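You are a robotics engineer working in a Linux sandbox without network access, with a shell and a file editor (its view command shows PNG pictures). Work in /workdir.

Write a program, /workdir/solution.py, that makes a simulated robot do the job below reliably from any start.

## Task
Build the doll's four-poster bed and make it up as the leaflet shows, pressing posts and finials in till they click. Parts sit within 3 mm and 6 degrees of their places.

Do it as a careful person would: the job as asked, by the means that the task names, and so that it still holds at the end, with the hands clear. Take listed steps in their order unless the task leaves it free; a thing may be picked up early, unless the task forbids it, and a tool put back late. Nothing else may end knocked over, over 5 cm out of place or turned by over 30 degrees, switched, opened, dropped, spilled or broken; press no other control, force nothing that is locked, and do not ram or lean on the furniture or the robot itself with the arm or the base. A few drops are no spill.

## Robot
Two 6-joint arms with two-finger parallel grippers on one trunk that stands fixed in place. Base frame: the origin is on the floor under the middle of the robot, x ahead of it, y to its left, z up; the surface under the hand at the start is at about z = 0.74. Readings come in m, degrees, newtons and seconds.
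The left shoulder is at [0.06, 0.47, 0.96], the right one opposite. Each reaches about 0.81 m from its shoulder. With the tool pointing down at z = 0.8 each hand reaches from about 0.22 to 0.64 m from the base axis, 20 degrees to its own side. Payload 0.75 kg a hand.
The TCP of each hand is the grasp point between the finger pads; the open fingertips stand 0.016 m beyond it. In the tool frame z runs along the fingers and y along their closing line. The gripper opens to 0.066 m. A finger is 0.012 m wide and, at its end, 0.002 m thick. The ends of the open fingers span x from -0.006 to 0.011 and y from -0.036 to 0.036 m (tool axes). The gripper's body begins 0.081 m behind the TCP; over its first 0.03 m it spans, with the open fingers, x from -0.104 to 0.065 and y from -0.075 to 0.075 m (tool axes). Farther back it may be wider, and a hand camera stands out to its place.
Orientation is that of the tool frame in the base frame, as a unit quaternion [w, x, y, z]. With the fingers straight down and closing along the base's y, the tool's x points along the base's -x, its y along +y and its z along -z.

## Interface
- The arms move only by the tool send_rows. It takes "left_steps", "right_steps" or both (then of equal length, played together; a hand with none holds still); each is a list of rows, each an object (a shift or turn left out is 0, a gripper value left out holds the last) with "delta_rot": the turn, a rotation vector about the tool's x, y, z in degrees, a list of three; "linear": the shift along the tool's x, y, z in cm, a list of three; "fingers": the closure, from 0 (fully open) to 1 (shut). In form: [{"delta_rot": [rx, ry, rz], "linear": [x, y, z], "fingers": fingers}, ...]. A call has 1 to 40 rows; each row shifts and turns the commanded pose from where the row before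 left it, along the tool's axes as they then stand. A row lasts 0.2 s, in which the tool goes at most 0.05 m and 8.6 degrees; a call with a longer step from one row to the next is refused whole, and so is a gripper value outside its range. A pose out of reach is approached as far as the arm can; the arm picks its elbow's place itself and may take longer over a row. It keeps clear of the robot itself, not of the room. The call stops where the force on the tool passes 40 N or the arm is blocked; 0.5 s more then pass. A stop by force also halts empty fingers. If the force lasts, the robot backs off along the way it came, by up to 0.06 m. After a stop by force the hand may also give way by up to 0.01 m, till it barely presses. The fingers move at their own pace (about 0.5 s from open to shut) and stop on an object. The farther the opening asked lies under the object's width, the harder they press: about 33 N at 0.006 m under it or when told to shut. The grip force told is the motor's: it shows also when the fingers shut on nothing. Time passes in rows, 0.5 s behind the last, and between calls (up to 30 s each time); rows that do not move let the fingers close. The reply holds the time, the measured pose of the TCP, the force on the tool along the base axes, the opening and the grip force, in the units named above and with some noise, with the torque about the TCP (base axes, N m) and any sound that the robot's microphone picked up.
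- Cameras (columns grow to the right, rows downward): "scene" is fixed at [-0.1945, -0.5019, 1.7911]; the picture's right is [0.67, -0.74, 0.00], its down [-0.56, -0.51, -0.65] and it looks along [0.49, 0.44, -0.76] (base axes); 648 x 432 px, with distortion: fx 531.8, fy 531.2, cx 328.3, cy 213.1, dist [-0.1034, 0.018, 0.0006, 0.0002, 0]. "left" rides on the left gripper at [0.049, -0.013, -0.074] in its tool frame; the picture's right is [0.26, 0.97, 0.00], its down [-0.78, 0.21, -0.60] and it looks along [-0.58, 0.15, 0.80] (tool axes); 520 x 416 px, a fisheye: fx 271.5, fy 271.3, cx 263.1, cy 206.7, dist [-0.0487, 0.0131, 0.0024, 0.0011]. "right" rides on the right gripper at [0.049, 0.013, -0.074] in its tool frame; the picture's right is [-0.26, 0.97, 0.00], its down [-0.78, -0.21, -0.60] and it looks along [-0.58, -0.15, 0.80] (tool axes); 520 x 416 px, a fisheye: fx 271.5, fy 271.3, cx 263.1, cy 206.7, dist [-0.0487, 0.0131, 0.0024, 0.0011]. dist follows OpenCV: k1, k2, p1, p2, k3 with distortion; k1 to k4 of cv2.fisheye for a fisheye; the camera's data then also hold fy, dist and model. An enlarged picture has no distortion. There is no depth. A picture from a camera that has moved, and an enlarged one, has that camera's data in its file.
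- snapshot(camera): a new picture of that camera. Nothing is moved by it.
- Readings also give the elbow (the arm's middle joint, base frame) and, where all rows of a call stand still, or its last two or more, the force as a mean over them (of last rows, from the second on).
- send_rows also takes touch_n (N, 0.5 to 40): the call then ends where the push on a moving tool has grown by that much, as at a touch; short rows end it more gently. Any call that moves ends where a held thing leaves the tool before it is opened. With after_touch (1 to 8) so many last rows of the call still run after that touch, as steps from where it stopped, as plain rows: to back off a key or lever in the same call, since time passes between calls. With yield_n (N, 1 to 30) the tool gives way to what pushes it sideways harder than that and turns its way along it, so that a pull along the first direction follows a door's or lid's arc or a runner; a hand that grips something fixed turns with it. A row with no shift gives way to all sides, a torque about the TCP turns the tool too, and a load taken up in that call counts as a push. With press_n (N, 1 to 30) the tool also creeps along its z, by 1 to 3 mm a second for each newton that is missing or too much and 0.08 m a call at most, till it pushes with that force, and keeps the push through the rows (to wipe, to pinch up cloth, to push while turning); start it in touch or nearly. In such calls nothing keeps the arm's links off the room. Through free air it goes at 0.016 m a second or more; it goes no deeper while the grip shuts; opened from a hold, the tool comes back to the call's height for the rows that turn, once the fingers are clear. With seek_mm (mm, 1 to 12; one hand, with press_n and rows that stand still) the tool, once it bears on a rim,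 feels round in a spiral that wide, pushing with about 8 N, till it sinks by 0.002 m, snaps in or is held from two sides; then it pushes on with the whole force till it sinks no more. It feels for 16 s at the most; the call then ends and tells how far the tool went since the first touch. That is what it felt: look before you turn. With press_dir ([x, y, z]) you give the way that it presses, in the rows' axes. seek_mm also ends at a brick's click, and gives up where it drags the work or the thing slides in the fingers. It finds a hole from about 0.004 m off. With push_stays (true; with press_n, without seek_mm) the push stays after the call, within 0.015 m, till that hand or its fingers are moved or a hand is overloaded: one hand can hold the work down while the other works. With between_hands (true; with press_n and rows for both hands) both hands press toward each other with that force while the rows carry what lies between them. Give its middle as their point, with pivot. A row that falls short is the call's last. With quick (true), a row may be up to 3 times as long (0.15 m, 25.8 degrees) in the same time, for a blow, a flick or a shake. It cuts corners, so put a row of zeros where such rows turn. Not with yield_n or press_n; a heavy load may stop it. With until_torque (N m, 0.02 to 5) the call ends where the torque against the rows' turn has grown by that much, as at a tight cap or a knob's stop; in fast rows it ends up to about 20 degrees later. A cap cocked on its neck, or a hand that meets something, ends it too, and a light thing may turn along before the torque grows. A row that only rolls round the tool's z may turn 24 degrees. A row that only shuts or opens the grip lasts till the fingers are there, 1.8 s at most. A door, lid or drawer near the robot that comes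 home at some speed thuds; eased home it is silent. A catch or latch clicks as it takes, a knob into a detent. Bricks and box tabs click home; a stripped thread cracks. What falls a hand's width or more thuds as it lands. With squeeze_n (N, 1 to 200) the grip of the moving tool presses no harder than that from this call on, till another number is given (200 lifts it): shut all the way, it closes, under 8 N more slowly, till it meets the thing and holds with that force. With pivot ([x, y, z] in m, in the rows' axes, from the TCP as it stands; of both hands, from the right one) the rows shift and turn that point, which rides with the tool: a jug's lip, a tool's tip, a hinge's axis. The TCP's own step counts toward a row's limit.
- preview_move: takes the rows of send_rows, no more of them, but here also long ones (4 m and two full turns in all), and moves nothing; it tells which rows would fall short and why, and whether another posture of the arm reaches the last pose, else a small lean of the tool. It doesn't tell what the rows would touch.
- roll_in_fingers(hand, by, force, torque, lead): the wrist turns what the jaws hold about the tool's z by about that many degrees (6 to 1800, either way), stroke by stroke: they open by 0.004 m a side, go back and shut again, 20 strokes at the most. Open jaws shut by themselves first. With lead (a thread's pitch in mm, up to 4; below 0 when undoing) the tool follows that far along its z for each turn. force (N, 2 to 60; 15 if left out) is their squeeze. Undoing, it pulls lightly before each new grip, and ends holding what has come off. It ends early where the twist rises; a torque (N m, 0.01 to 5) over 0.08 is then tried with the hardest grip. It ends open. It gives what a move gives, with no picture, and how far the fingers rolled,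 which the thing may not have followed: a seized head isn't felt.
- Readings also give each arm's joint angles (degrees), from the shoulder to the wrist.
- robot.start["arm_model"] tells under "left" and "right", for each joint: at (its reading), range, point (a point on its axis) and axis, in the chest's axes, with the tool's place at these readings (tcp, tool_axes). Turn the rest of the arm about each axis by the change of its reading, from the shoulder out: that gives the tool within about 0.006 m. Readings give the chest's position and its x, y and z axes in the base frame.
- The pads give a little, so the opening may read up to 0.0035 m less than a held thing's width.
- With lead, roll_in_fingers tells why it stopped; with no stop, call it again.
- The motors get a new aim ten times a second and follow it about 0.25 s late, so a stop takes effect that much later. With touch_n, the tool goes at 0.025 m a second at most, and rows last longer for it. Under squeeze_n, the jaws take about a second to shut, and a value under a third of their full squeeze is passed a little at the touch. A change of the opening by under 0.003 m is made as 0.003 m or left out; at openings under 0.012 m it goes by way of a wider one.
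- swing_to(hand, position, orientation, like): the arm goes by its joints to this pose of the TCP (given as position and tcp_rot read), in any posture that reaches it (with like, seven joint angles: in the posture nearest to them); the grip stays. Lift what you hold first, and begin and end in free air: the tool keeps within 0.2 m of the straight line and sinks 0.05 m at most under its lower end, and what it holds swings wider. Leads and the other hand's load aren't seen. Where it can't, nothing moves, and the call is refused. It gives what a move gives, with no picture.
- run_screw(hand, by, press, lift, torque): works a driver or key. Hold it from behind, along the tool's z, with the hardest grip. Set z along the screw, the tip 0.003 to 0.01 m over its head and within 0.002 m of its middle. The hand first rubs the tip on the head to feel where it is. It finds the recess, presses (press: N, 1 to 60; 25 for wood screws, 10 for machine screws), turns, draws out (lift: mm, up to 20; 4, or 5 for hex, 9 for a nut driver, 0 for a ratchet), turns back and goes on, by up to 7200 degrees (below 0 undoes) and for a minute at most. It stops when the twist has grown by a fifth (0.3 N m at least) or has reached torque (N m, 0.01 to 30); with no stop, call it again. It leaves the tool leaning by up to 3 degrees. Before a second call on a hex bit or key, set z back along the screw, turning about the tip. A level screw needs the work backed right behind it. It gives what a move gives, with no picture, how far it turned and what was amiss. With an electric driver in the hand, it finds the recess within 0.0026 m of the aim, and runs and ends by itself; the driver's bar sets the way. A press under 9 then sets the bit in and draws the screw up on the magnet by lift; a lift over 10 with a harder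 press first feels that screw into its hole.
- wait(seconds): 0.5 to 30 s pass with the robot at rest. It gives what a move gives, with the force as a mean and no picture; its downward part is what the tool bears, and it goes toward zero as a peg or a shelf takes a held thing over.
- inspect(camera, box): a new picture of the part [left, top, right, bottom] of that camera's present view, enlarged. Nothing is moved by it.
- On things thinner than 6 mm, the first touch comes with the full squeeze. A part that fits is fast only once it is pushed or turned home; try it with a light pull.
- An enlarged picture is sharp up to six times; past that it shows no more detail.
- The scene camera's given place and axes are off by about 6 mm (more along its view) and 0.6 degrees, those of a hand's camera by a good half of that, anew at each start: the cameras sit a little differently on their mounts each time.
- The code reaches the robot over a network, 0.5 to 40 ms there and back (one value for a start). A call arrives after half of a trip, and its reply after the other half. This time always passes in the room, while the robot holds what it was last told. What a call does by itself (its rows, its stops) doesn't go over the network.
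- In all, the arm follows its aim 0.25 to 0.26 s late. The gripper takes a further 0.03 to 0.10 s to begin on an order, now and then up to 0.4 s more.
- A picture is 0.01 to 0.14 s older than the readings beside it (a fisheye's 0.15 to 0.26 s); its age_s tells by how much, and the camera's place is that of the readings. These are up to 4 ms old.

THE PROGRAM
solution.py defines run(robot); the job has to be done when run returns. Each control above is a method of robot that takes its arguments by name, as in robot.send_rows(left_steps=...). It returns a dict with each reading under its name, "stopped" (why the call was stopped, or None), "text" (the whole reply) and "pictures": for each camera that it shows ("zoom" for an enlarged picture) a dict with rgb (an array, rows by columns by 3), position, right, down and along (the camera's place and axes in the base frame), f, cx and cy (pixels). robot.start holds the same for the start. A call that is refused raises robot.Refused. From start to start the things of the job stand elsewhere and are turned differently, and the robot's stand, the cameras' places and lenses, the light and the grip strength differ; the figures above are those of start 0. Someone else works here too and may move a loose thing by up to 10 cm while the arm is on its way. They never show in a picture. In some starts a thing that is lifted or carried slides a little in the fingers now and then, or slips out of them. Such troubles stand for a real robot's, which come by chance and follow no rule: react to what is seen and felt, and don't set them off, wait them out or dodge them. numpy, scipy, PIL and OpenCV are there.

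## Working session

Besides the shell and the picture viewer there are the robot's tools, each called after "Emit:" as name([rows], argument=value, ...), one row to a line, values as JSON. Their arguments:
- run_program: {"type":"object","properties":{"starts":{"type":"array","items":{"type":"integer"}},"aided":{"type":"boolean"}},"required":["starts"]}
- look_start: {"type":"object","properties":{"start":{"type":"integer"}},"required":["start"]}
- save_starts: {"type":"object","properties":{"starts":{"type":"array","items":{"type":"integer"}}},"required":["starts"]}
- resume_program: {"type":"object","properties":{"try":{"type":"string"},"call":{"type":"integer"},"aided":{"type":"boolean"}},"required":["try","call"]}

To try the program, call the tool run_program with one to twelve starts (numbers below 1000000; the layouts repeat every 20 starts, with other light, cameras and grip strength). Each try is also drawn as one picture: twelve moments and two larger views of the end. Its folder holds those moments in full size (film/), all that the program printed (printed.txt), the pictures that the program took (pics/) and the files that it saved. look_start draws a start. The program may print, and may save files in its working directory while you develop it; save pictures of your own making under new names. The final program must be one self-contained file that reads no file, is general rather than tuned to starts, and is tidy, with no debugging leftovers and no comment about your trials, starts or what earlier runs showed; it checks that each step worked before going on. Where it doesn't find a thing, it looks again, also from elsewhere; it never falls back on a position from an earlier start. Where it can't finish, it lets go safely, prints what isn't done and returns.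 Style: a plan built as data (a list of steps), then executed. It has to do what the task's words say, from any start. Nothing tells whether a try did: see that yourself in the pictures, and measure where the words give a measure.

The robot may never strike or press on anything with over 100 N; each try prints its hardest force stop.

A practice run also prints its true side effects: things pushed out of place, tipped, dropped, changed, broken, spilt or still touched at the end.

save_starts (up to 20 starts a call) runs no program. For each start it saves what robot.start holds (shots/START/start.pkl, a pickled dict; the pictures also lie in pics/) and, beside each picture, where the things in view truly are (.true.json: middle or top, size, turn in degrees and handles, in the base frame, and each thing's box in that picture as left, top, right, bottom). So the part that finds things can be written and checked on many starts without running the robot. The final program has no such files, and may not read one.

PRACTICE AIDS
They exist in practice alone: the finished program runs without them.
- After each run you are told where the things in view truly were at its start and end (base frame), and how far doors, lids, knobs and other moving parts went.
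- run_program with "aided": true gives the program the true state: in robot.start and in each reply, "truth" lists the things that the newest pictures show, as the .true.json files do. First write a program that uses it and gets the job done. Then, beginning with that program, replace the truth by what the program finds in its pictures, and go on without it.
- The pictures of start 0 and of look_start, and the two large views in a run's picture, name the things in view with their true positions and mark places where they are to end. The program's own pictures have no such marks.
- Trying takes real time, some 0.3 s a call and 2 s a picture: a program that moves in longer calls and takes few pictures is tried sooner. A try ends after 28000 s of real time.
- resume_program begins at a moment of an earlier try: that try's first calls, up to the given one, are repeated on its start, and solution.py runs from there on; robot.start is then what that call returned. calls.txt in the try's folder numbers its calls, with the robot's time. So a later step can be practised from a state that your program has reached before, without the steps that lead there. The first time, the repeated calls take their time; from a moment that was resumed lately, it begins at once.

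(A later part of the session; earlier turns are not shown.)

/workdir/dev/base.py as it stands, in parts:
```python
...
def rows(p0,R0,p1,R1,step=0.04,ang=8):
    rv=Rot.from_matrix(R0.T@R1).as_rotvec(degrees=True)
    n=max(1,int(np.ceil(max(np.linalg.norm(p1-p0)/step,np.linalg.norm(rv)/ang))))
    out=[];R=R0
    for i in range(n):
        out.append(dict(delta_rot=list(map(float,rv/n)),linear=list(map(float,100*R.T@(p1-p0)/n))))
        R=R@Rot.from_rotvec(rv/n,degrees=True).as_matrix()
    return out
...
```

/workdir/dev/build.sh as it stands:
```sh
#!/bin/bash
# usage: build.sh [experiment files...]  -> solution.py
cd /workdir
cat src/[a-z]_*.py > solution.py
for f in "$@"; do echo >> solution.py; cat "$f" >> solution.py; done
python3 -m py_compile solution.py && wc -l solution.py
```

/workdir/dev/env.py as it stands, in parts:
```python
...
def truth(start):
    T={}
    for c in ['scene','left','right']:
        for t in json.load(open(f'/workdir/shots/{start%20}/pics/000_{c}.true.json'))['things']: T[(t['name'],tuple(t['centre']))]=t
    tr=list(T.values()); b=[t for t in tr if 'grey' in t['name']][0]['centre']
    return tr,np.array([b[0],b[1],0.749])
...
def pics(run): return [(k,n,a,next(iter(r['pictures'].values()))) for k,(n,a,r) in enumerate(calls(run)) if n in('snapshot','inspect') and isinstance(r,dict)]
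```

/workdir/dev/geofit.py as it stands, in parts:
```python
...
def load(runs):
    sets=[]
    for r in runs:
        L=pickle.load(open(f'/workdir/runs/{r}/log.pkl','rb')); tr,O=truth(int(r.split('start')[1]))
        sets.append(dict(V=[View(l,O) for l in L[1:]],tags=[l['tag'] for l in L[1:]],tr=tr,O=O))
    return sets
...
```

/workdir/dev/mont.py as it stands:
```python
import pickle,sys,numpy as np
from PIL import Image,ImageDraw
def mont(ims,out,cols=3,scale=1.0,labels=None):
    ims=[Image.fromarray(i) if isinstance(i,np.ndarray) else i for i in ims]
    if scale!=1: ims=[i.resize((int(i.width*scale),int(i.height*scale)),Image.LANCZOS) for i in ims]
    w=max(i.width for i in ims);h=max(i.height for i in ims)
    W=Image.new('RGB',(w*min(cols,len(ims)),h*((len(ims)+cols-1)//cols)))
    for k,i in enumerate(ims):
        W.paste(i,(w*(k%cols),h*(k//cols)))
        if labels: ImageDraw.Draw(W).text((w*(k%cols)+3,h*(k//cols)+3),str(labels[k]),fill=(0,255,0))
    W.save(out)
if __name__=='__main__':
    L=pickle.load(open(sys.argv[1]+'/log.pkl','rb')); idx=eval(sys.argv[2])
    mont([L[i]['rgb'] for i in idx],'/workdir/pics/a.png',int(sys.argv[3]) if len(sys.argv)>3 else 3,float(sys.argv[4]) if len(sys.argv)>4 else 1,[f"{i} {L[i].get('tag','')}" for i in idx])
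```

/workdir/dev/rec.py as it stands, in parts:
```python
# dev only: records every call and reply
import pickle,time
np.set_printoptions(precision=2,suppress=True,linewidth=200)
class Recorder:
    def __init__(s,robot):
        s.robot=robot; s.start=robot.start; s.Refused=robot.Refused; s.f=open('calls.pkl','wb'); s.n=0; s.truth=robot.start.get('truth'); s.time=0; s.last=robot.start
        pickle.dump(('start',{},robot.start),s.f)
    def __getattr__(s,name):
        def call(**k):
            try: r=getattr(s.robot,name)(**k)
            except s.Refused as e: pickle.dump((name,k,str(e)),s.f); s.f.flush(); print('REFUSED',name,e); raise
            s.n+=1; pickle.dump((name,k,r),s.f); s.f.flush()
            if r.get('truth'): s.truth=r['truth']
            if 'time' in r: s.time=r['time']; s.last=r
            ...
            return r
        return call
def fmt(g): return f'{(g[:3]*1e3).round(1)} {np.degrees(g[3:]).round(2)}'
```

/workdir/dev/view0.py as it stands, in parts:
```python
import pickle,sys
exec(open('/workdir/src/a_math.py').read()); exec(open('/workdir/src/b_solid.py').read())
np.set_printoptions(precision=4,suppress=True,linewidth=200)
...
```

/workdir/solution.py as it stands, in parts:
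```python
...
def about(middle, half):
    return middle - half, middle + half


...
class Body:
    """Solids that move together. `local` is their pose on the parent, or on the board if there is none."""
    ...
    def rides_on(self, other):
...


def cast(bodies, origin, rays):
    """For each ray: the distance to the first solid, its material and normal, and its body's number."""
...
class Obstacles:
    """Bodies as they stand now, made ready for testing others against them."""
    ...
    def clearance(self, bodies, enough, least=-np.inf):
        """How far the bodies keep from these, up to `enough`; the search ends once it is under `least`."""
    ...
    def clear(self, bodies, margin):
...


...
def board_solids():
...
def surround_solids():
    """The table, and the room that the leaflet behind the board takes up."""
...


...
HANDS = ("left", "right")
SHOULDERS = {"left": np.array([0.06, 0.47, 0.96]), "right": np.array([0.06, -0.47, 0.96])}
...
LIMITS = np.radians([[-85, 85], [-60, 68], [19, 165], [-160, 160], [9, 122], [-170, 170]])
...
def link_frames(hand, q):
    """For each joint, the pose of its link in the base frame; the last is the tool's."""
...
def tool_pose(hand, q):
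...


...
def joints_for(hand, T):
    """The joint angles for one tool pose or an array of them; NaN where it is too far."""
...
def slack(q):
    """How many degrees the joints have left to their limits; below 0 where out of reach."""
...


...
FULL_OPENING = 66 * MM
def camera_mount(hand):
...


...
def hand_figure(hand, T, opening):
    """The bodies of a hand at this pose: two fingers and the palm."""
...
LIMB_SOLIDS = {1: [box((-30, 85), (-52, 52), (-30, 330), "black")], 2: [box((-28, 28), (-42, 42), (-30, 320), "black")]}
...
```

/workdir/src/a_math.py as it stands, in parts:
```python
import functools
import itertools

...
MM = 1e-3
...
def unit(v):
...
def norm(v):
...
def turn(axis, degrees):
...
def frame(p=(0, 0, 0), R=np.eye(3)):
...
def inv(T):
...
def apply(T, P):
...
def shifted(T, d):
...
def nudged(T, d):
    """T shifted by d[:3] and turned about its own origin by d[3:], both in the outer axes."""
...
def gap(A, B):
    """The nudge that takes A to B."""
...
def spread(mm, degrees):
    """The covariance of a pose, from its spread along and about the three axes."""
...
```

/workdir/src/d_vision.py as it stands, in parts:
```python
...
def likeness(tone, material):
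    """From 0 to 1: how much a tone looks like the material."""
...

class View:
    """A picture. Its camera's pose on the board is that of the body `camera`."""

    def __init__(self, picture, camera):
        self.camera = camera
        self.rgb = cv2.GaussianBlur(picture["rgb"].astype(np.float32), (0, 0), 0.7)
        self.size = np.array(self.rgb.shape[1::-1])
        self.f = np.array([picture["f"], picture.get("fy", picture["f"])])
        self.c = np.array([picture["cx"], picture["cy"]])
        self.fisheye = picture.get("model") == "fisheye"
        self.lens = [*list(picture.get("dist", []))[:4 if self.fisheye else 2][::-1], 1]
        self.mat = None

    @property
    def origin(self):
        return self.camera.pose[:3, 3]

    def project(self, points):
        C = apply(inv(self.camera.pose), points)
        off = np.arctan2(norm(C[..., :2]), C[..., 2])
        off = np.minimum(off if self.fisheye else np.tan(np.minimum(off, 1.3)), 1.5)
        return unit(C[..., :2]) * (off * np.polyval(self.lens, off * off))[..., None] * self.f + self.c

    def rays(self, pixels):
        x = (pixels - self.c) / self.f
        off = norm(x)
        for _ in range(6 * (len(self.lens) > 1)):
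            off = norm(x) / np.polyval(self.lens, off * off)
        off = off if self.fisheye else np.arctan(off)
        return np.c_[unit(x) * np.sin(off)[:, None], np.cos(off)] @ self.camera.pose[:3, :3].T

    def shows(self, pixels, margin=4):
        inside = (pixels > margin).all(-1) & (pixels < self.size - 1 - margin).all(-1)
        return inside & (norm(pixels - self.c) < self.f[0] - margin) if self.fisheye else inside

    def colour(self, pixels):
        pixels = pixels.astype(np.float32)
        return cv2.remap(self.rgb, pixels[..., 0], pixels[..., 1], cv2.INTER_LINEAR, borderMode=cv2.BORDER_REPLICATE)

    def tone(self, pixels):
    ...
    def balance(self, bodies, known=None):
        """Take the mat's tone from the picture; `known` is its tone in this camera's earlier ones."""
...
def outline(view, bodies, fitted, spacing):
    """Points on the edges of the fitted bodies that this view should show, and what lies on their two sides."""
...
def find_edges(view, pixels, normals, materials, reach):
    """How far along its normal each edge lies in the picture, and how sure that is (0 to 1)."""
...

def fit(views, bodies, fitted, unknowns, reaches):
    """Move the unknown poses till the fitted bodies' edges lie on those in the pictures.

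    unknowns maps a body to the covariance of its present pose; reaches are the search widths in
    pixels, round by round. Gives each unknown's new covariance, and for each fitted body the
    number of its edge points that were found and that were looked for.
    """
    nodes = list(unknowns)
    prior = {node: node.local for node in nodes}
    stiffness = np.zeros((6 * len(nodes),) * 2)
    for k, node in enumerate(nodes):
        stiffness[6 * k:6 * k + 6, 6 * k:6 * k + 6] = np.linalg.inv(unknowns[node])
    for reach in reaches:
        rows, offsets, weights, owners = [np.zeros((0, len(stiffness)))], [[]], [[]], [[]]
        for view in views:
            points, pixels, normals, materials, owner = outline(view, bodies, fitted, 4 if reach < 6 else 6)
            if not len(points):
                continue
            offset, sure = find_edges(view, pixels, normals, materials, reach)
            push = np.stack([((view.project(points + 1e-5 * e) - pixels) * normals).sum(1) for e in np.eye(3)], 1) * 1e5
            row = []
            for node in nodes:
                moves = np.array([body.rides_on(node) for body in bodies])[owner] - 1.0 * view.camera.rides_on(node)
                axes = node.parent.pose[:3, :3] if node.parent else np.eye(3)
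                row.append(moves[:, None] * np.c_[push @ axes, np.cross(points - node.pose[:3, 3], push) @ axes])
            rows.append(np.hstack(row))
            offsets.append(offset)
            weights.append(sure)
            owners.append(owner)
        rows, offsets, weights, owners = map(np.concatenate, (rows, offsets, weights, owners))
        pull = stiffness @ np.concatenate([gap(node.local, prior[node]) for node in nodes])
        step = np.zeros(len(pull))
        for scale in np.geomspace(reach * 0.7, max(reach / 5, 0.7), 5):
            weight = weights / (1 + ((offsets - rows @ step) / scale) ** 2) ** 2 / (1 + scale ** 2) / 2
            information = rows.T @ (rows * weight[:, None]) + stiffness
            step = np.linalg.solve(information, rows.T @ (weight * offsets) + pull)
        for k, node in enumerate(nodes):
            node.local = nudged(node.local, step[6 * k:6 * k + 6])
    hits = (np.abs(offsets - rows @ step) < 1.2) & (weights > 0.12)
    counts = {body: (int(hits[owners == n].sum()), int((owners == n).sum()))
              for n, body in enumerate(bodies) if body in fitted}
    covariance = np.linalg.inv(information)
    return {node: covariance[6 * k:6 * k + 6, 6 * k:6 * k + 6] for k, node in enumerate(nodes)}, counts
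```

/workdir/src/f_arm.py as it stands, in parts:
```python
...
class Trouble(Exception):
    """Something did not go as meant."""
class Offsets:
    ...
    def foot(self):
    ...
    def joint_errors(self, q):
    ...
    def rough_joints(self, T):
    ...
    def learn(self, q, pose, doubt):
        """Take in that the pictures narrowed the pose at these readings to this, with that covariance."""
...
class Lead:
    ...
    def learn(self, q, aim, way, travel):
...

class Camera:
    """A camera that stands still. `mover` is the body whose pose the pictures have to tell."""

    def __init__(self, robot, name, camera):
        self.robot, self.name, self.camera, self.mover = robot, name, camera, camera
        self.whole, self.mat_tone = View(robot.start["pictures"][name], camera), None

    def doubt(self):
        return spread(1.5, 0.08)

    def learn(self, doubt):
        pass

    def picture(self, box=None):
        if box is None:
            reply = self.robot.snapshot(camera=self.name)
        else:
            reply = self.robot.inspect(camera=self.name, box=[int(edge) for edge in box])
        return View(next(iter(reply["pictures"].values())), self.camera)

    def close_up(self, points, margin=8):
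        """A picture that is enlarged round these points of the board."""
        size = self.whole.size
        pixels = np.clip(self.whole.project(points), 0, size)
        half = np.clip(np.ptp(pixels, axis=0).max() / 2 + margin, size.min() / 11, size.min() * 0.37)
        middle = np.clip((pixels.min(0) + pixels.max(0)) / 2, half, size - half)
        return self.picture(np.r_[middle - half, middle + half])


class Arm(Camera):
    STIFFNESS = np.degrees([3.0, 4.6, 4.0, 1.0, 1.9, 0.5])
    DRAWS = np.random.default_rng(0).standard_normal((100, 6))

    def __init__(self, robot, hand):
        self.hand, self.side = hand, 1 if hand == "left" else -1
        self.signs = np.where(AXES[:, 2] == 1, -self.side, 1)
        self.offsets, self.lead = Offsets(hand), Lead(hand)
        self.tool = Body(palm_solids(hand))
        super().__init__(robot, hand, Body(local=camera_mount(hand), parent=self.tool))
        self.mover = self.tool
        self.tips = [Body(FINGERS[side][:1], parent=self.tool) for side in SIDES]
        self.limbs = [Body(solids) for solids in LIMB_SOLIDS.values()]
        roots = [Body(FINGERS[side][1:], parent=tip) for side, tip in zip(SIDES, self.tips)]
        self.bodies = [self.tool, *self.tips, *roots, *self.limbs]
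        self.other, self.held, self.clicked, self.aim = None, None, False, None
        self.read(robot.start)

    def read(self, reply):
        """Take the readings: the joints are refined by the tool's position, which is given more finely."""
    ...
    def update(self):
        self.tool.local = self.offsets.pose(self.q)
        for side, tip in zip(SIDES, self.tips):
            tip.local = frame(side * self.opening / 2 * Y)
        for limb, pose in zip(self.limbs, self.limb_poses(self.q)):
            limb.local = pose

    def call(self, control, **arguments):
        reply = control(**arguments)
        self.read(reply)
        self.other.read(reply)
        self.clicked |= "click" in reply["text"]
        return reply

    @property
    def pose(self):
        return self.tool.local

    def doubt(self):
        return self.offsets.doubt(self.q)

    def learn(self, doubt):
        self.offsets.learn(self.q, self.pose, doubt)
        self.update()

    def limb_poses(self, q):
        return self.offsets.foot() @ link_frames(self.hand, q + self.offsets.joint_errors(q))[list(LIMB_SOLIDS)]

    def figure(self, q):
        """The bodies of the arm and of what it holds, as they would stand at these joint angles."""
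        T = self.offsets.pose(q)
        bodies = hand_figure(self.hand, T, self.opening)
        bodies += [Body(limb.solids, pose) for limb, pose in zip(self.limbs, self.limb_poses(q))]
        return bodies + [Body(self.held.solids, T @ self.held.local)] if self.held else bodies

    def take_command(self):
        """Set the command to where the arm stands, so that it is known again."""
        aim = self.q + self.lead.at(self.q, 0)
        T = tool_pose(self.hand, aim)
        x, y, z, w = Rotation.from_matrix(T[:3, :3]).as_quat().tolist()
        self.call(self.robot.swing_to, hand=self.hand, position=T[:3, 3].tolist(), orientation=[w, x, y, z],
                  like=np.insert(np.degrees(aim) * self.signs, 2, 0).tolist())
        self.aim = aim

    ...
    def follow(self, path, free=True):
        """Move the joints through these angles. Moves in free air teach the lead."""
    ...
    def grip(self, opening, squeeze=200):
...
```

View /workdir/pics/a.png

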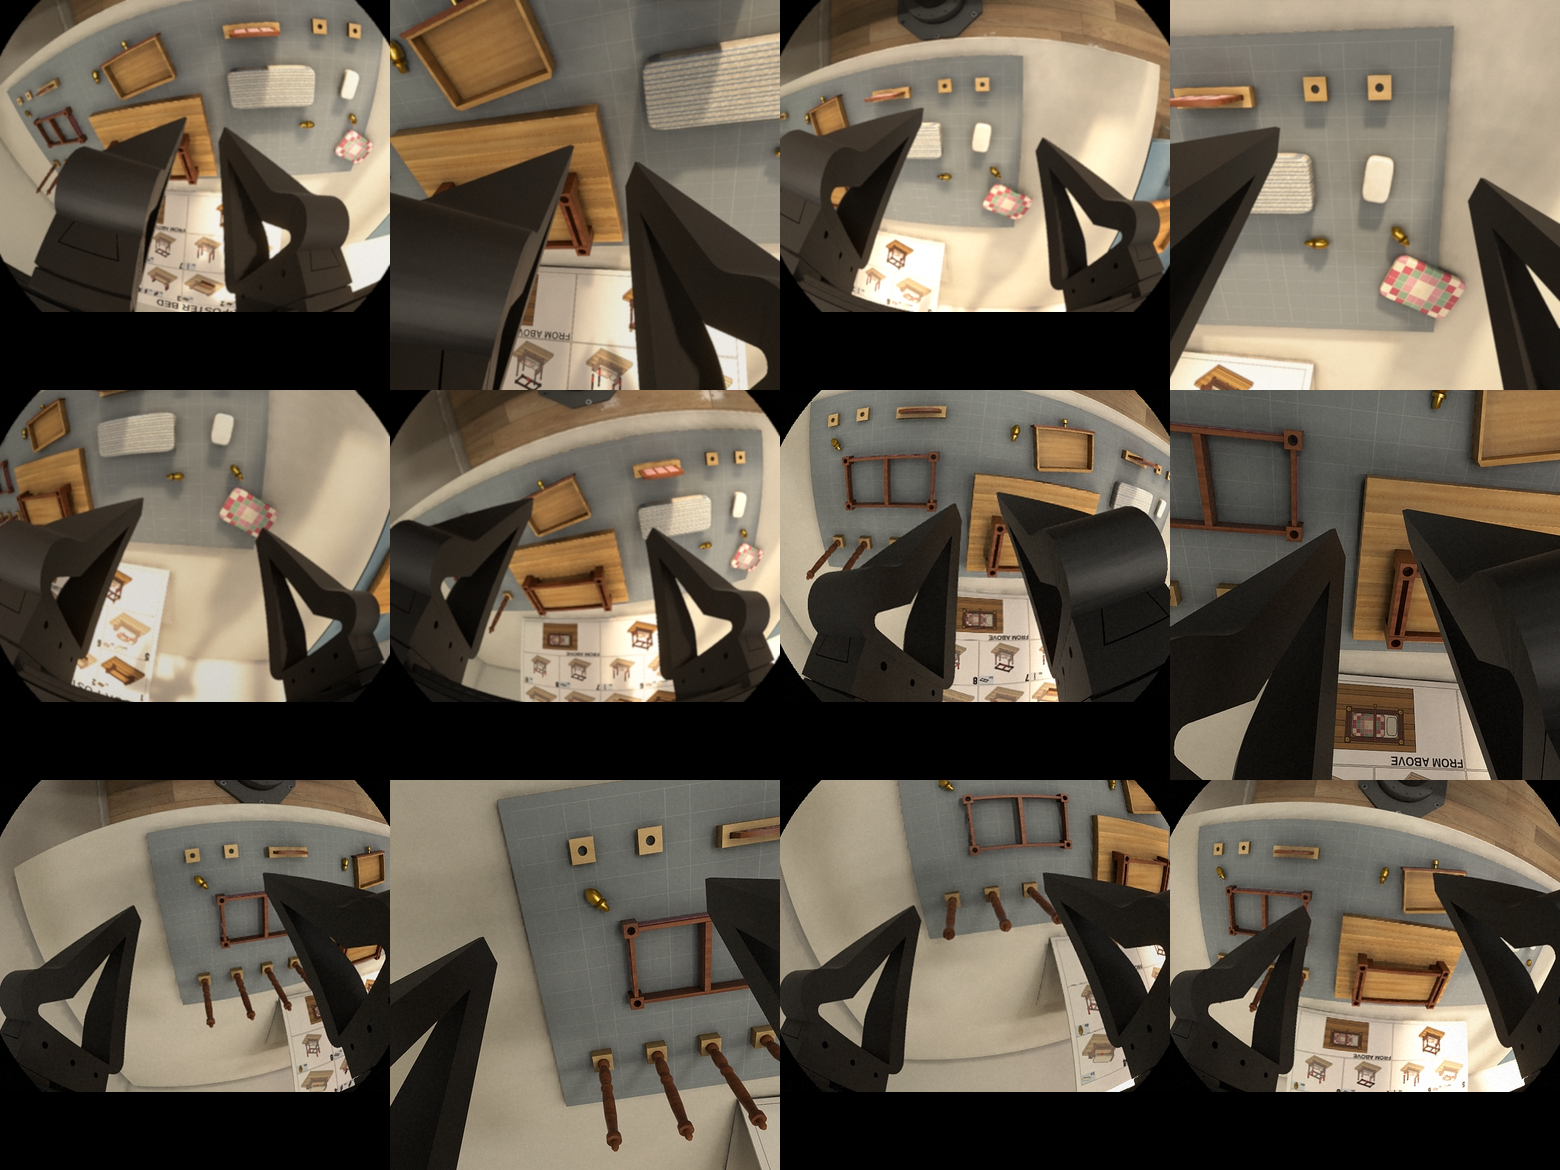

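```bash
cd /workdir; cat > dev/a1.py <<'E'
exec(open('/workdir/dev/env.py').read())
H={'linen trundle':9,'striped mattress':9,'patchwork quilt':4.5,'bed pillow':6,'canopy frame':8.5,'brass finial':6,'bed post':58.7,'headboard':28,'footboard':17}
R={}
for st in range(20):
    tr,O=truth(st); s=''
    for t in tr:
        if t['name'] not in H: continue
        p=(np.array(t['centre'])-O)*1e3; R.setdefault(t['name'],[]).append(p)
        if abs(p[2]-H[t['name']])>1.2 or (abs(t['tilt'])>1 and abs(t['tilt']-90)>4): s+=f" {t['name'].split()[-1]}({p[0]:.0f},{p[1]:.0f},{p[2]:.0f}) t{t['tilt']}"
    print(st,len(tr),s)
for k,v in R.items(): print(k,np.min(v,0).round(),np.max(v,0).round())
E
python3 dev/a1.py
```

```text
0 16  finial(-168,234,-1) t111 finial(-190,-305,-3) t88
1 16  pillow(-167,282,4) t21 finial(-172,134,-3) t90
2 16  finial(-175,210,-3) t90
3 16 
4 16  quilt(163,291,4) t12 pillow(-162,236,6) t29
5 16 
6 16 
7 16  finial(29,399,-3) t90
8 16  finial(-172,-132,-3) t90
9 16 
10 16  pillow(-167,210,4) t21 finial(-172,-403,-3) t90
11 16 
12 16 
13 16 
14 16  frame(21,-403,5) t4
15 16  finial(-45,-395,1) t134
16 16  finial(-164,321,1) t134
17 16  finial(-173,283,-3) t90
18 16  finial(-170,-394,-3) t90
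19 16  frame(-40,-358,7) t1
linen trundle [-144.  -74.    9.] [-89.  90.   9.]
headboard [-110.  185.   28.] [-110.  185.   28.]
footboard [-110. -185.   17.] [-110. -185.   17.]
striped mattress [-105.   44.    9.] [131. 389.   9.]
patchwork quilt [-61. 153.   4.] [163. 389.   4.]
bed pillow [-167.   93.    4.] [148. 378.   6.]
canopy frame [ -40. -403.    5.] [  21. -203.    8.]
bed post [  95. -339.   59.] [  95. -165.   59.]
brass finial [-190. -403.   -3.] [150. 399.   6.]
```

```bash
cd /workdir; python3 - <<'E'
s=open('src/d_vision.py').read()
old=s[s.index("class View:"):s.index("    @property\n    def origin")]
new='''class View:
    """A picture. Its camera's pose on the board is that of the body `camera`."""

    def __init__(self, picture, camera):
        self.camera = camera
        self.rgb = cv2.GaussianBlur(picture["rgb"].astype(np.float32), (0, 0), 0.7)
        self.size = np.array(self.rgb.shape[1::-1])
        self.f = np.array([picture["f"], picture.get("fy", picture["f"])])
        self.c = np.array([picture["cx"], picture["cy"]])
        self.lens = [*picture["dist"][::-1], 1] if picture.get("model") == "fisheye" else None
        self.mat = None

    def reduced(self, factor):
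        view = copy.copy(self)
        view.size = np.round(self.size * min(factor, 1)).astype(int)
        view.rgb = cv2.resize(self.rgb, view.size.tolist(), interpolation=cv2.INTER_AREA)
        view.f, view.c = self.f * view.size / self.size, (self.c + 0.5) * view.size / self.size - 0.5
        return view

    def held_still(self):
        """The same picture, with its camera's pose fixed as it is known now."""
        view = copy.copy(self)
        view.camera = Body(local=self.camera.pose)
        return view

'''
s=s.replace(old,new)
old=s[s.index("    def project(self"):s.index("    def colour(")]
new='''    def project(self, points):
        C = apply(inv(self.camera.pose), points)
        if self.lens is None:
            return C[..., :2] / np.maximum(C[..., 2:], 1e-4) * self.f + self.c
        off = np.minimum(np.arctan2(norm(C[..., :2]), C[..., 2]), 1.5)
        return unit(C[..., :2]) * (off * np.polyval(self.lens, off * off))[..., None] * self.f + self.c

    def rays(self, pixels):
        x = (pixels - self.c) / self.f
        off = np.arctan(norm(x))
        for _ in range(0 if self.lens is None else 6):
            off = norm(x) / np.polyval(self.lens, off * off)
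        return np.c_[unit(x) * np.sin(off)[:, None], np.cos(off)] @ self.camera.pose[:3, :3].T

    def shows(self, pixels, margin=4):
        inside = (pixels > margin).all(-1) & (pixels < self.size - 1 - margin).all(-1)
        return inside if self.lens is None else inside & (norm(pixels - self.c) < self.f[0] - margin)

'''
s=s.replace(old,new)
old=s[s.index("def fit("):]
new='''def fit(views, bodies, fitted, unknowns, reaches):
    """Move the unknown poses till the fitted bodies' edges lie on those in the pictures.

    unknowns maps a body to the covariance of its present pose; reaches are the search widths in
    degrees, round by round. Gives each unknown's new covariance, and for each fitted body the
    number of its edge points that were found and that were looked for.
    """
    nodes = list(unknowns)
    prior = {node: node.local for node in nodes}
    stiffness = block_diag(*(np.linalg.inv(unknowns[node]) for node in nodes))
    for width in np.radians(reaches):
        found = [np.zeros((0, len(stiffness) + 4))]
        for view in (view.reduced(7 / (width * view.f[0])) for view in views):
            reach = max(width * view.f[0], 2.5)
            points, pixels, normals, materials, owner = outline(view, bodies, fitted, 4)
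            if not len(points):
                continue
            offset, sure = find_edges(view, pixels, normals, materials, reach)
            push = np.stack([((view.project(points + 1e-5 * e) - pixels) * normals).sum(1) for e in np.eye(3)], 1) * 1e5
            columns = [offset, sure, owner, np.full(len(points), reach)]
            for node in nodes:
                moves = np.array([body.rides_on(node) for body in bodies])[owner] - 1.0 * view.camera.rides_on(node)
                axes = node.parent.pose[:3, :3] if node.parent else np.eye(3)
                columns.append(moves[:, None] * np.c_[push @ axes, np.cross(points - node.pose[:3, 3], push) @ axes])
            found.append(np.column_stack(columns))
        found = np.concatenate(found)
        (offsets, weights, owners, reach), rows = found[:, :4].T, found[:, 4:]
        pull = stiffness @ np.concatenate([gap(node.local, prior[node]) for node in nodes])
        step = np.zeros(len(pull))
        for share in np.geomspace(0.7, 0.2, 5):
            scale = np.maximum(share * reach, 0.7)
            weight = weights / (1 + ((offsets - rows @ step) / scale) ** 2) ** 2 / (1 + scale ** 2) / 2
            information = rows.T @ (rows * weight[:, None]) + stiffness
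            step = np.linalg.solve(information, rows.T @ (weight * offsets) + pull)
        for k, node in enumerate(nodes):
            node.local = nudged(node.local, step[6 * k:6 * k + 6])
    hits = (np.abs(offsets - rows @ step) < np.maximum(0.35 * reach, 1.2)) & (weights > 0.12)
    counts = {body: (int(hits[owners == n].sum()), int((owners == n).sum()))
              for n, body in enumerate(bodies) if body in fitted}
    covariance = np.linalg.inv(information)
    return {node: covariance[6 * k:6 * k + 6, 6 * k:6 * k + 6] for k, node in enumerate(nodes)}, counts
'''
s=s.replace(old,new)
open('src/d_vision.py','w').write(s)
s=open('src/a_math.py').read()
s=s.replace("import functools\n","import copy\nimport functools\n")
open('src/a_math.py','w').write(s)

# fold Camera into Arm
s=open('src/f_arm.py').read()
cam=s[s.index("class Camera:"):s.index("class Arm(Camera):")]
s=s.replace(cam,"").replace("class Arm(Camera):","class Arm:")
s=s.replace("        self.hand, self.side = hand, 1 if hand == \"left\" else -1\n","        self.robot, self.hand, self.side = robot, hand, 1 if hand == \"left\" else -1\n")
s=s.replace('''        super().__init__(robot, hand, Body(local=camera_mount(hand), parent=self.tool))
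        self.mover = self.tool
''','''        self.camera = Body(local=camera_mount(hand), parent=self.tool)
        self.whole, self.mat_tone = View(robot.start["pictures"][hand], self.camera), None
''')
s=s.replace('''        self.limbs = [Body(solids) for solids in LIMB_SOLIDS.values()]
''','').replace("        self.bodies = [self.tool, *self.tips, *roots, *self.limbs]","        self.bodies = [self.tool, *self.tips, *roots]")
s=s.replace('''        for limb, pose in zip(self.limbs, self.limb_poses(self.q)):
            limb.local = pose
''','')
old=s[s.index("    def limb_poses"):s.index("    def take_command")]
new='''    def figure(self, q):
        """The bodies of the arm and of what it holds, as they would stand at these joint angles."""
        frames = self.offsets.foot() @ link_frames(self.hand, q + self.offsets.joint_errors(q))
        T = frames[6] @ nudged(np.eye(4), self.offsets.state[36:])
        bodies = hand_figure(self.hand, T, self.opening) + [Body(solids, frames[j]) for j, solids in LIMB_SOLIDS.items()]
        return bodies + [Body(self.held.solids, T @ self.held.local)] if self.held else bodies

'''
s=s.replace(old,new)
s+='''
    def picture(self, box=None):
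        if box is None:
            reply = self.robot.snapshot(camera=self.hand)
        else:
            reply = self.robot.inspect(camera=self.hand, box=[int(edge) for edge in box])
        return View(next(iter(reply["pictures"].values())), self.camera)

    def close_up(self, points, margin=10):
        """A picture that is enlarged round these points of the board."""
        size = self.whole.size
        pixels = np.clip(self.whole.project(points), 0, size)
        half = np.clip(np.ptp(pixels, axis=0) / 2 + margin, 40, 170)
        half = np.maximum(half, 0.7 * half.max())
        middle = np.clip((pixels.min(0) + pixels.max(0)) / 2, half, size - half)
        return self.picture(np.r_[middle - half, middle + half])
'''
open('src/f_arm.py','w').write(s)
E
cat > src/g_find.py <<'E'


# ---------------------------------------------------------------- finding things whose place is not known
CELL = 1.5 * MM


def edge_field(image):
    """Each edge's strength, pointing at twice its angle, so that its two ways agree."""
    dx, dy = (cv2.Sobel(image, cv2.CV_32F, *order, scale=1 / 8).reshape(*image.shape[:2], -1) for order in ((1, 0), (0, 1)))
    return np.stack([(dx * dx - dy * dy).sum(-1), (2 * dx * dy).sum(-1)], -1)


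class Overhead:
    """A square of a picture, laid flat on the board, with the bodies that are known blanked out."""

    def __init__(self, view, bodies, centre, half):
        self.eye, self.centre, self.cells = view.origin, np.r_[centre[:2], 0], int(half / CELL)
        steps = np.arange(-self.cells, self.cells + 1) * CELL
        points = self.centre + np.stack([*np.meshgrid(steps, steps), np.zeros((len(steps),) * 2)], -1)
        view = view.reduced(1.5 * norm(self.centre - self.eye) / CELL / view.f[0])
        pixels = view.project(points)
        self.tone = view.tone(pixels)
        material = cast(bodies, self.eye, unit(points[::2, ::2] - self.eye).reshape(-1, 3))[1].reshape(self.cells + 1, -1)
        material = material.repeat(2, 0).repeat(2, 1)[:-1, :-1]
        self.free = view.shows(pixels) & np.isin(material, ("mat", "table"))
        self.table = material == "table"
        inner = sum(ndimage.binary_erosion(self.free & side, iterations=2) for side in (self.table, ~self.table))
        field = edge_field((self.tone * [2, 1.5, 1]).astype(np.float32))
        field *= (inner / (norm(field) + 0.035 ** 2))[..., None]
        self.edges = cv2.GaussianBlur(field, (0, 0), 1.2)

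    def on_board(self, points):
        """Where points show on the flattened picture."""
        return self.eye + (points - self.eye) * (self.eye[2] / (self.eye[2] - points[..., 2:]))

    def evidence(self, material):
        """Above 0 where the picture looks more like the material than like what lies beneath."""
        ground = np.where(self.table, likeness(self.tone, "table"), likeness(self.tone, "mat"))
        return ((likeness(self.tone, material) - 0.5 * ground) * self.free).astype(np.float32)

    def search(self, solids, rest, yaws, count):
        """The likeliest poses of these solids, lying as in `rest` and turned by any of the yaws, with their scores."""
        corners = apply(rest, np.concatenate([solid.points for solid in solids]))
        middle = (corners.min(0) + corners.max(0)) / 2
        anchor = self.eye + (self.centre - self.eye) * (1 - middle[2] / self.eye[2])
        materials = sorted({solid.material for solid in solids} - {"hole"})
        evidence = {material: self.evidence(material) for material in materials}
        reach, scores = int(1.25 * norm(corners - middle).max() / CELL) + 4, []
        for yaw in yaws:
            pose = frame(anchor, turn(Z, yaw)) @ shifted(rest, -middle)
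            stencil = np.zeros((2 * reach + 1,) * 2, np.uint8)
            for solid in sorted(solids, key=lambda solid: solid.points[:, 2].max()):
                if solid.material in materials:
                    cells = (self.on_board(apply(pose, solid.points)) - self.centre)[:, :2] / CELL + reach
                    cv2.fillConvexPoly(stencil, cv2.convexHull((16 * cells).astype(np.int32)),
                                       materials.index(solid.material) + 1, shift=4)
            shape = (stencil > 0).astype(np.float32)
            rim = cv2.dilate(shape, np.ones((3, 3)), iterations=3) - cv2.dilate(shape, np.ones((3, 3)))
            edges = edge_field(cv2.GaussianBlur(shape, (0, 0), 0.8))
            layers = [(self.edges[..., k], 1.5 * edges[..., k] / norm(edges).sum()) for k in (0, 1)]
            for k, material in enumerate(materials):
                own = (stencil == k + 1) / shape.sum()
                layers.append((evidence[material], own - 0.6 * own.sum() * rim / rim.sum()))
            scores.append(sum(cv2.filter2D(a, -1, b.astype(np.float32), borderType=cv2.BORDER_CONSTANT) for a, b in layers))
        scores, found = np.array(scores), []
        best = scores.max(0)
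        for row, column in np.argwhere(best == ndimage.maximum_filter(best, max(reach // 2, 9))):
            spot = self.centre + CELL * np.array([column - self.cells, row - self.cells, 0])
            spot = self.eye + (spot - self.eye) * (1 - middle[2] / self.eye[2])
            found.append((best[row, column], frame(spot, turn(Z, yaws[scores[:, row, column].argmax()])) @ shifted(rest, -middle)))
        return sorted(found, key=lambda entry: -entry[0])[:count]
E
cat > src/h_room.py <<'E'


# ---------------------------------------------------------------- the two arms among the things
PARKED = np.radians([0, -25, 115, 0, 80, 0])
UPPER_PICTURE, FINGER_PICTURE = (90, 0, 430, 250), (120, 90, 400, 330)
ROUGHLY, CLOSELY = (4, 3, 2, 1.2, 0.7, 0.4), (1.3, 0.7, 0.35, 0.2)


def travelled(hand, path):
    """How far the hand has gone at each point of a path of joint angles; turning counts too."""
    poses = np.array([tool_pose(hand, q) for q in path])
    steps = norm(np.diff(poses[:, :3, 3], axis=0)) + 0.09 * norm(np.diff(poses[:, :3, :3], axis=0).reshape(-1, 9))
    return np.r_[0, np.cumsum(steps)]


def paced(hand, corners, pace):
    """Joint angles along a path, each with its distance from the start and the end; pace gives the step from these."""
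    fine = np.concatenate([np.linspace(a, b, 12) for a, b in zip(corners, corners[1:])])
    along, at, stops = travelled(hand, fine), 0, []
    while at < along[-1]:
        at = min(at + pace(at, along[-1] - at), along[-1])
        stops.append((np.array([np.interp(at, along, joint) for joint in fine.T]), at, along[-1] - at))
    return stops


def raised(hand, q, height):
    """Joint angles that hold the hand higher, and a little nearer to the shoulder."""
    T = tool_pose(hand, q)
    lifted = joints_for(hand, shifted(T, height * (Z - 0.2 * unit(T[:3, 3] - SHOULDERS[hand]))))
    if slack(lifted) > 0 and np.abs(lifted - q).max() < 0.8:
        return lifted
    return np.clip(q + height * np.array([0, -2.3, 1, 0, 1, 0]), *LIMITS.T)


class Room:
    def __init__(self, robot):
        self.robot, self.parts = robot, []
        self.board, self.surround = Body(board_solids()), Body(surround_solids())
        self.arms = [Arm(robot, hand) for hand in HANDS]
        self.arms[0].other, self.arms[1].other = self.arms[::-1]

    def things(self, *without):
        """All that stands or lies about."""
        return [self.board, self.surround, *(part for part in self.parts if not part.parent and part not in without)]

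    def bodies(self):
        return [self.board, self.surround, *self.parts, *self.arms[0].bodies, *self.arms[1].bodies]

    # ------------------------------------------------ moving
    def route(self, arm, goal):
        """Corners of a way to the goal that keeps clear of everything, the more so the farther from its ends."""
        tests = [(Obstacles(self.things()), 16 * MM), (Obstacles(arm.other.figure(arm.other.q)), 35 * MM)]
        ends = [[obstacles.clearance(arm.figure(q), most) - 1.5 * MM for q in (arm.q, goal)] for obstacles, most in tests]
        if ends[1][1] < 15 * MM:
            return None
        for up, down in sorted(itertools.product((0, 0.04, 0.08, 0.14, 0.22), repeat=2), key=sum):
            corners = [arm.q, raised(arm.hand, arm.q, up), raised(arm.hand, goal, down), goal]
            stops = paced(arm.hand, corners, lambda gone, left: np.clip(0.5 * min(gone, left), 6 * MM, 22 * MM))
            if all(obstacles.clear(figure, min(most, first + 0.2 * gone, last + 0.2 * left))
                   for q, gone, left in sorted(stops, key=lambda stop: min(stop[1:])) for figure in [arm.figure(q)]
                   for (obstacles, most), (first, last) in zip(tests, ends)):
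                return corners
        return None

    def travel(self, arm, goal, then=()):
        """Take an arm to these joint angles; the other makes room for that, and for the postures that follow."""
        other = Obstacles(arm.other.figure(arm.other.q))
        corners = self.route(arm, goal) if all(other.clear(arm.figure(q), 25 * MM) for q in then) else None
        if corners is None and np.abs(arm.other.q - PARKED).max() > 0.1:
            self.drive(arm.other, self.route(arm.other, PARKED))
            corners = self.route(arm, goal)
        if corners is None:
            self.drive(arm, self.route(arm, PARKED))
            corners = self.route(arm, goal)
        self.drive(arm, corners)

    def drive(self, arm, corners):
        if corners is None:
            raise Trouble(f"the {arm.hand} arm has no free way")
        stops = paced(arm.hand, corners, lambda gone, left: np.clip(0.5 * min(gone + 0.01, left), 8 * MM, 46 * MM))
        arm.follow([q for q, _, _ in stops] or corners[-1:])

    def vantage(self, arm, point, distance, steep, marks=(), across=None, bearing=None):
        """Joint angles from which the arm's camera sees a point over its fingers, about so many degrees downward.

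        The marks should not be hidden; the sight should cross the direction `across`, and head along `bearing`.
        """
        sight = arm.camera.local[:3, :3] @ turn(X, 22) @ Z
        level = unit(np.cross(sight, X))
        to_tool = np.c_[sight, level, np.cross(sight, level)].T
        options = np.array(list(itertools.product(range(-180, 180, 15), steep + np.array([0, -10, 10, -20, -32]),
                                                  (0, -30, 30, -60, 60), distance * np.array([1, 1.2, 1.5]))))
        looks = Rotation.from_euler("ZYX", options[:, :3], degrees=True).as_matrix()
        eyes = point - options[:, 3:] * looks[:, :, 0]
        poses = np.tile(np.eye(4), (len(options), 1, 1))
        poses[:, :3, :3] = looks @ to_tool
        poses[:, :3, 3] = eyes - poses[:, :3, :3] @ arm.camera.local[:3, 3]
        q = arm.offsets.rough_joints(poses)
        cost = np.abs(options[:, 1] - steep) / 25 + 2 * (options[:, 3] / distance - 1) + 0.15 * norm(q - arm.q)
        cost += 0.15 * np.abs(q[:, 3]) + 0.1 * np.abs(q[:, 5])
        if across is not None:
            cost += 2 * np.abs(looks[:, :, 0] @ unit(across)) ** 2
        if bearing is not None:
            cost += 1 - looks[:, :, 0] @ bearing
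        usable = np.flatnonzero((slack(q) > 5) & (options[:, 1] > 12))
        hiders = [body for body in self.bodies() if not body.rides_on(arm.tool)]
        things, other = Obstacles(self.things()), Obstacles(arm.other.figure(arm.other.q))
        best, hidden = (np.inf, None), {}
        for i in usable[np.argsort(cost[usable])]:
            if cost[i] >= best[0]:
                break
            key = tuple(eyes[i].round(4))
            if len(marks) and key not in hidden:
                hidden[key] = (cast(hiders, eyes[i], unit(marks - eyes[i]))[0] < norm(marks - eyes[i]) - 12 * MM).mean()
            total = cost[i] + 5 * hidden.get(key, 0)
            if total < best[0]:
                joints = arm.offsets.joints(poses[i])
                figure = arm.figure(joints)
                if slack(joints) > 2 and things.clear(figure, 25 * MM) and other.clear(figure, 35 * MM):
                    best = total, joints
        return best[1]

    # ------------------------------------------------ looking
    def take(self, arm, view):
        """Find the mat's tone in a new picture."""
        view.balance(self.bodies(), arm.mat_tone)
        if view.mat is None:
            raise Trouble(f"the {arm.hand} camera does not see the board")
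        return view

    def locate(self, views, parts=(), reaches=CLOSELY):
        """Refine the poses of these parts, and of the arms whose cameras took the views; gives the counts of edges."""
        arms = [arm for arm in self.arms if any(view.camera is arm.camera for view in views) or arm.held in parts]
        fitted = [self.board, *(part for part in self.parts if part.placed), *parts]
        if len(arms) > 1:
            fitted += [tip for arm in arms for tip in arm.tips]
        unknowns = {**{arm.tool: arm.doubt() for arm in arms}, **{part: part.doubt for part in parts}}
        doubts, counts = fit(views, self.bodies(), fitted, unknowns, reaches)
        for arm in arms:
            arm.learn(doubts[arm.tool])
        for part in parts:
            part.doubt = doubts[part]
        return counts

    def find_board(self, arm):
        """Look for the bed on its plate, and set the arm's idea of the board by it."""
        bed = [solid for solid in self.board.solids if np.abs(solid.points[:, 1]).max() < 0.11]
        for x, y in [(0.55, 0), (0.55, 0.15 * arm.side), (0.42, 0)]:
            arm.offsets.base = frame([-x, -y, -0.75])
            arm.update()
            self.travel(arm, self.vantage(arm, np.zeros(3), 0.38, 70))
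            view = arm.picture()
            view.balance([self.board])
            if view.mat is None:
                continue
            arm.mat_tone = view.mat
            overhead = Overhead(view, [self.surround, *arm.bodies], np.zeros(3), 0.27)
            overhead.table[:] = False
            (score, pose), = overhead.search(bed, np.eye(4), range(-18, 19, 4), 1)
            arm.offsets.base = inv(pose) @ arm.offsets.base
            arm.update()
            hits, total = fit([view], self.bodies(), [self.board], {arm.tool: arm.doubt()}, ROUGHLY)[1][self.board]
            if hits > max(100, 0.35 * total):
                return view
        raise Trouble("the board is not to be seen")

    def calibrate(self, arm):
        """Learn how the camera sits on the hand, from the fingers at two openings, and where the hand is."""
        view = self.find_board(arm)
        seen, doubt = arm.camera.pose, spread(5, 0.35)
        for opening in (FULL_OPENING, 0.012):
            arm.grip(opening)
            fingers = self.take(arm, arm.picture(FINGER_PICTURE))
            doubt = fit([fingers], arm.bodies, arm.tips, {arm.camera: doubt}, ROUGHLY)[0][arm.camera] + spread(0.2, 0.01)
        arm.tool.local = seen @ inv(arm.camera.local)
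        arm.learn(spread(1.5, 0.25))
        arm.grip(FULL_OPENING)
E
cat > dev/x1.py <<'E'
def run(robot):
    robot=Recorder(robot); R=Room(robot)
    O=np.array([t['centre'] for t in robot.truth if 'grey' in t['name']][0])-[0,0,.002]
    for a in R.arms: a.offsets.base=frame([-.5,0,-.75]); a.update(); a.take_command(); a.follow([PARKED])
    for a in R.arms:
        R.calibrate(a); print(a.hand,'base',(a.offsets.base[:3,3]+O)*1e3,'mount',fmt(gap(camera_mount(a.hand),a.camera.local)))
        for x,y in [(.09,.1),(-.1,.1),(-.1,.33),(.09,.33)]:
            R.travel(a,R.vantage(a,np.array([x,y*a.side,0]),.3,75)); T=a.pose
            V=[R.take(a,a.picture()),R.take(a,a.picture(UPPER_PICTURE))]
            c=R.locate(V,reaches=ROUGHLY[1:]); print('  ',np.degrees(a.q).round(),c[R.board],fmt(gap(T,a.pose)))
        R.travel(a,PARKED)
E
dev/build.sh dev/rec.py dev/x1.py; cat > dev/dry.py <<'E'
# replays recorded replies through solution.py (arguments are ignored)
import sys,pickle,os,numpy as np
def calls(run):
    f=open(f'/workdir/runs/{run}/calls.pkl','rb'); L=[]
    while True:
        try: L.append(pickle.load(f))
        except EOFError: return L
class End(BaseException): pass
class Replay:
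    class Refused(Exception): pass
    def __init__(s,run): s.L=calls(run); s.start=s.L[0][2]; s.i=0
    def __getattr__(s,name):
        def call(**k):
            s.i+=1
            if s.i>=len(s.L): raise End('end of record')
            n,a,r=s.L[s.i]
            if n!=name or a.get('camera')!=k.get('camera'): raise End(f'call {s.i}: {name} but recorded {n}')
            if isinstance(r,str): raise s.Refused(r)
            return r
        return call
if __name__=='__main__':
    os.makedirs('/tmp/dry',exist_ok=True); os.chdir('/tmp/dry'); G={'__name__':'sol'}; exec(compile(open('/workdir/solution.py').read(),'solution.py','exec'),G)
    try: G['run'](Replay(sys.argv[1]))
    except End as e: print(e)
E
python3 dev/dry.py 019_start13
```

```text
1145 solution.py
call 5: send_rows but recorded snapshot
```

```bash
cd /workdir; cat >> dev/x1.py <<'E'
    a=R.arms[1]; P=np.array([.225,-.07,.045]); R.travel(a,R.vantage(a,P,.24,42,bearing=X))
    a.picture(UPPER_PICTURE); a.close_up(P+np.array([[0,.075,0],[0,-.075,0]]),0)
E
dev/build.sh dev/rec.py dev/x1.py
```

```text
1147 solution.py
```

Emit:
run_program(starts=[4,35], aided=true)

```text
start 4: the program ran to its end; ended at 67 s after 47 calls; force stops 0; side effects: none; picture: runs/020_start4/film.png
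truly, at the start (base frame, m): linen trundle middle [0.403, 0.048, 0.758], turned -170.0 degrees; headboard middle [0.39, 0.205, 0.777], turned -90.0 degrees; footboard middle [0.39, -0.165, 0.766], turned -90.0 degrees; striped mattress middle [0.47, 0.225, 0.758], turned -90.0 degrees; patchwork quilt middle [0.663, 0.311, 0.753], turned 14.0 degrees; bed pillow middle [0.338, 0.256, 0.755], turned -111.0 degrees; canopy frame middle [0.49, -0.21, 0.757], turned -90.0 degrees; bed post middle [0.595, -0.145, 0.808], turned -90.0 degrees; bed post middle [0.595, -0.203, 0.808], turned -90.0 degrees; bed post middle [0.595, -0.261, 0.808], turned -90.0 degrees; bed post middle [0.595, -0.319, 0.808], turned -90.0 degrees; brass finial middle [0.415, 0.403, 0.755], turned 115.0 degrees; brass finial middle [0.535, 0.343, 0.755], turned 0.0 degrees; brass finial middle [0.377, -0.118, 0.755], turned -149.0 degrees; brass finial middle [0.409, -0.248, 0.755], turned -103.0 degrees; grey project board middle [0.5, 0.02, 0.751], turned -90.0 degrees
truly, at the end (base frame, m): linen trundle middle [0.403, 0.048, 0.758], turned -170.0 degrees; headboard middle [0.39, 0.205, 0.777], turned -90.0 degrees; striped mattress middle [0.47, 0.225, 0.758], turned -90.0 degrees; patchwork quilt middle [0.663, 0.311, 0.753], turned 14.0 degrees; bed pillow middle [0.338, 0.256, 0.755], turned -111.0 degrees; bed post middle [0.595, -0.145, 0.808], turned -90.0 degrees; bed post middle [0.595, -0.203, 0.808], turned -90.0 degrees; bed post middle [0.595, -0.261, 0.808], turned -90.0 degrees; bed post middle [0.595, -0.319, 0.808], turned -90.0 degrees; brass finial middle [0.415, 0.403, 0.755], turned 115.0 degrees; brass finial middle [0.535, 0.343, 0.755], turned 0.0 degrees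; brass finial middle [0.377, -0.118, 0.755], turned -149.0 degrees; bed leaflet middle [0.8, -0.015, 0.873], turned -88.0 degrees; bed frame middle [0.554, 0.02, 0.774], turned -90.0 degrees; grey project board middle [0.5, 0.02, 0.751], turned -90.0 degrees
left base [-3.17 -0.32 -1.  ] mount [ 2.   0.4 -1.3] [-0.07  0.01 -0.09]
   [-31.  49.  34.  -9.  86. -57.] (1332, 1482) [ 2.3 -4.4 -0.9] [-0.35 -0.42 -0.1 ]
   [-49.  44.  41.  -1. 104. -47.] (1169, 1364) [-0.5  3.6 -0.6] [ 0.33 -0.4   0.1 ]
   [-27.  12.  94.   3.  83. -26.] (598, 657) [ 1.7 -0.2  0.6] [-0.02 -0.11  0.09]
   [-11.  32.  62.  -6.  84.  -7.] (552, 593) [ 0.5 -1.5  0.5] [-0.21 -0.03  0.11]
right base [  0.61 -27.81  -1.  ] mount [-2.4  0.4  4.5] [ 0.33  0.17 -0.11]
   [29. 47. 37. 16. 83. 60.] (1311, 1576) [-2.   0.3 -4.2] [ 0.2   0.41 -0.3 ]
   [53. 37. 53.  0. 93. 42.] (1017, 1194) [ 2.9  6.5 -0.9] [-0.23  0.93 -0.17]
   [32. 14. 89. -2. 85. 37.] (702, 808) [-1.   0.7 -0.3] [0.1  0.07 0.06]
   [15. 32. 60.  5. 84. 18.] (624, 828) [ 0.4  0.1 -0.3] [ 0.14  0.02 -0.12]

start 35: the program ran to its end; ended at 68 s after 47 calls; force stops 0; side effects: none; picture: runs/020_start35/film.png
truly, at the start (base frame, m): linen trundle middle [0.318, -0.092, 0.758], turned 82.0 degrees; headboard middle [0.34, 0.155, 0.777], turned -90.0 degrees; footboard middle [0.34, -0.215, 0.766], turned -90.0 degrees; striped mattress middle [0.413, 0.205, 0.758], turned -54.0 degrees; patchwork quilt middle [0.555, 0.32, 0.753], turned -6.0 degrees; bed pillow middle [0.578, 0.134, 0.755], turned 103.0 degrees; canopy frame middle [0.436, -0.283, 0.757], turned 7.0 degrees; bed post middle [0.545, -0.195, 0.808], turned -90.0 degrees; bed post middle [0.545, -0.253, 0.808], turned -90.0 degrees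; bed post middle [0.545, -0.311, 0.808], turned -90.0 degrees; bed post middle [0.545, -0.369, 0.808], turned -90.0 degrees; brass finial middle [0.305, 0.215, 0.755], turned -176.0 degrees; brass finial middle [0.559, 0.261, 0.755], turned -179.0 degrees; brass finial middle [0.405, -0.425, 0.75], turned -118.0 degrees; brass finial middle [0.438, -0.367, 0.755], turned -150.0 degrees; grey project board middle [0.45, -0.03, 0.751], turned -90.0 degrees
truly, at the end (base frame, m): linen trundle middle [0.318, -0.092, 0.758], turned 82.0 degrees; headboard middle [0.34, 0.155, 0.777], turned -90.0 degrees; striped mattress middle [0.413, 0.205, 0.758], turned -54.0 degrees; patchwork quilt middle [0.555, 0.32, 0.753], turned -6.0 degrees; bed pillow middle [0.578, 0.134, 0.755], turned 103.0 degrees; canopy frame middle [0.436, -0.283, 0.757], turned 7.0 degrees; bed post middle [0.545, -0.195, 0.808], turned -90.0 degrees; bed post middle [0.545, -0.253, 0.808], turned -90.0 degrees; bed post middle [0.545, -0.311, 0.808], turned -90.0 degrees; bed post middle [0.545, -0.369, 0.808], turned -90.0 degrees; brass finial middle [0.305, 0.215, 0.755], turned -176.0 degrees; brass finial middle [0.559, 0.261, 0.755], turned -179.0 degrees; brass finial middle [0.405, -0.425, 0.75], turned -118.0 degrees; brass finial middle [0.438, -0.367, 0.755], turned -150.0 degrees; bed frame middle [0.504, -0.03, 0.774], turned -90.0 degrees; bed leaflet middle [0.75, -0.004, 0.873], turned -91.0 degrees
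left base [  4.68 -25.93  -1.  ] mount [ 5. -0. -2.] [-0.13 -0.03 -0.47]
   [-36.  50.  30.  -9.  93. -50.] (1363, 1431) [ 0.4 -1.2 -0.2] [-0.   -0.38 -0.06]
   [-57.  48.  35.   2. 110. -43.] (1261, 1515) [-0.9  3.3 -0.4] [-0.09 -0.81 -0.18]
   [-38.   9.  98.   5.  84. -27.] (589, 661) [1. 1. 1.] [ 0.17 -0.06 -0.1 ]
   [-17.  29.  69.  -5.  85.  -1.] (614, 643) [ 0.5 -1.3 -0. ] [-0.11 -0.12  0.1 ]
right base [-13.29  11.22  -1.  ] mount [ 0.6 -0.5  7.5] [-0.12 -0.02 -0.03]
   [36. 44. 39.  1. 91. 35.] (1559, 1824) [ 2.4  1.3 -0. ] [ 0.33 -0.47 -0.09]
   [58. 28. 69. -7. 92. 28.] (1244, 1454) [ 0.7 -5.2  0.6] [-0.08 -0.39 -0.02]
   [ 33.   1. 108.  -8.  78.  20.] (716, 869) [ 5.5 -0.1 -0.3] [-0.11 -0.06  0.02]
   [12. 20. 80.  3. 76. 10.] (590, 852) [ 0.4  2.5 -1.6] [ 0.17  0.1  -0.  ]
```

```bash
cd /workdir; cat > dev/a1.py <<'E'
exec(open('/workdir/dev/env.py').read())
I=[]
for r in('020_start4','020_start35'): I+=[np.ascontiguousarray(p[3]['rgb'][::-1,::-1]) for p in pics(r)[-2:]]
mont(I,'pics/a.png',2,1.3)
for r in('020_start4','020_start35'):
    for t in calls(r)[-1][2]['truth']:
        if 'leaflet' in t['name'] or 'bed frame' in t['name']: print(t)
E
python3 dev/a1.py
```

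```text
{'name': 'bed leaflet', 'centre': [0.8, -0.015, 0.873], 'size': [0.42, 0.193, 0.265], 'yaw': -88.0, 'tilt': 0, 'foot_top_z': [0.74, 1.005]}
{'name': 'bed frame', 'centre': [0.504, -0.03, 0.774], 'size': [0.21, 0.158, 0.05], 'yaw': -90.0, 'tilt': 0, 'foot_top_z': [0.749, 0.799]}
```

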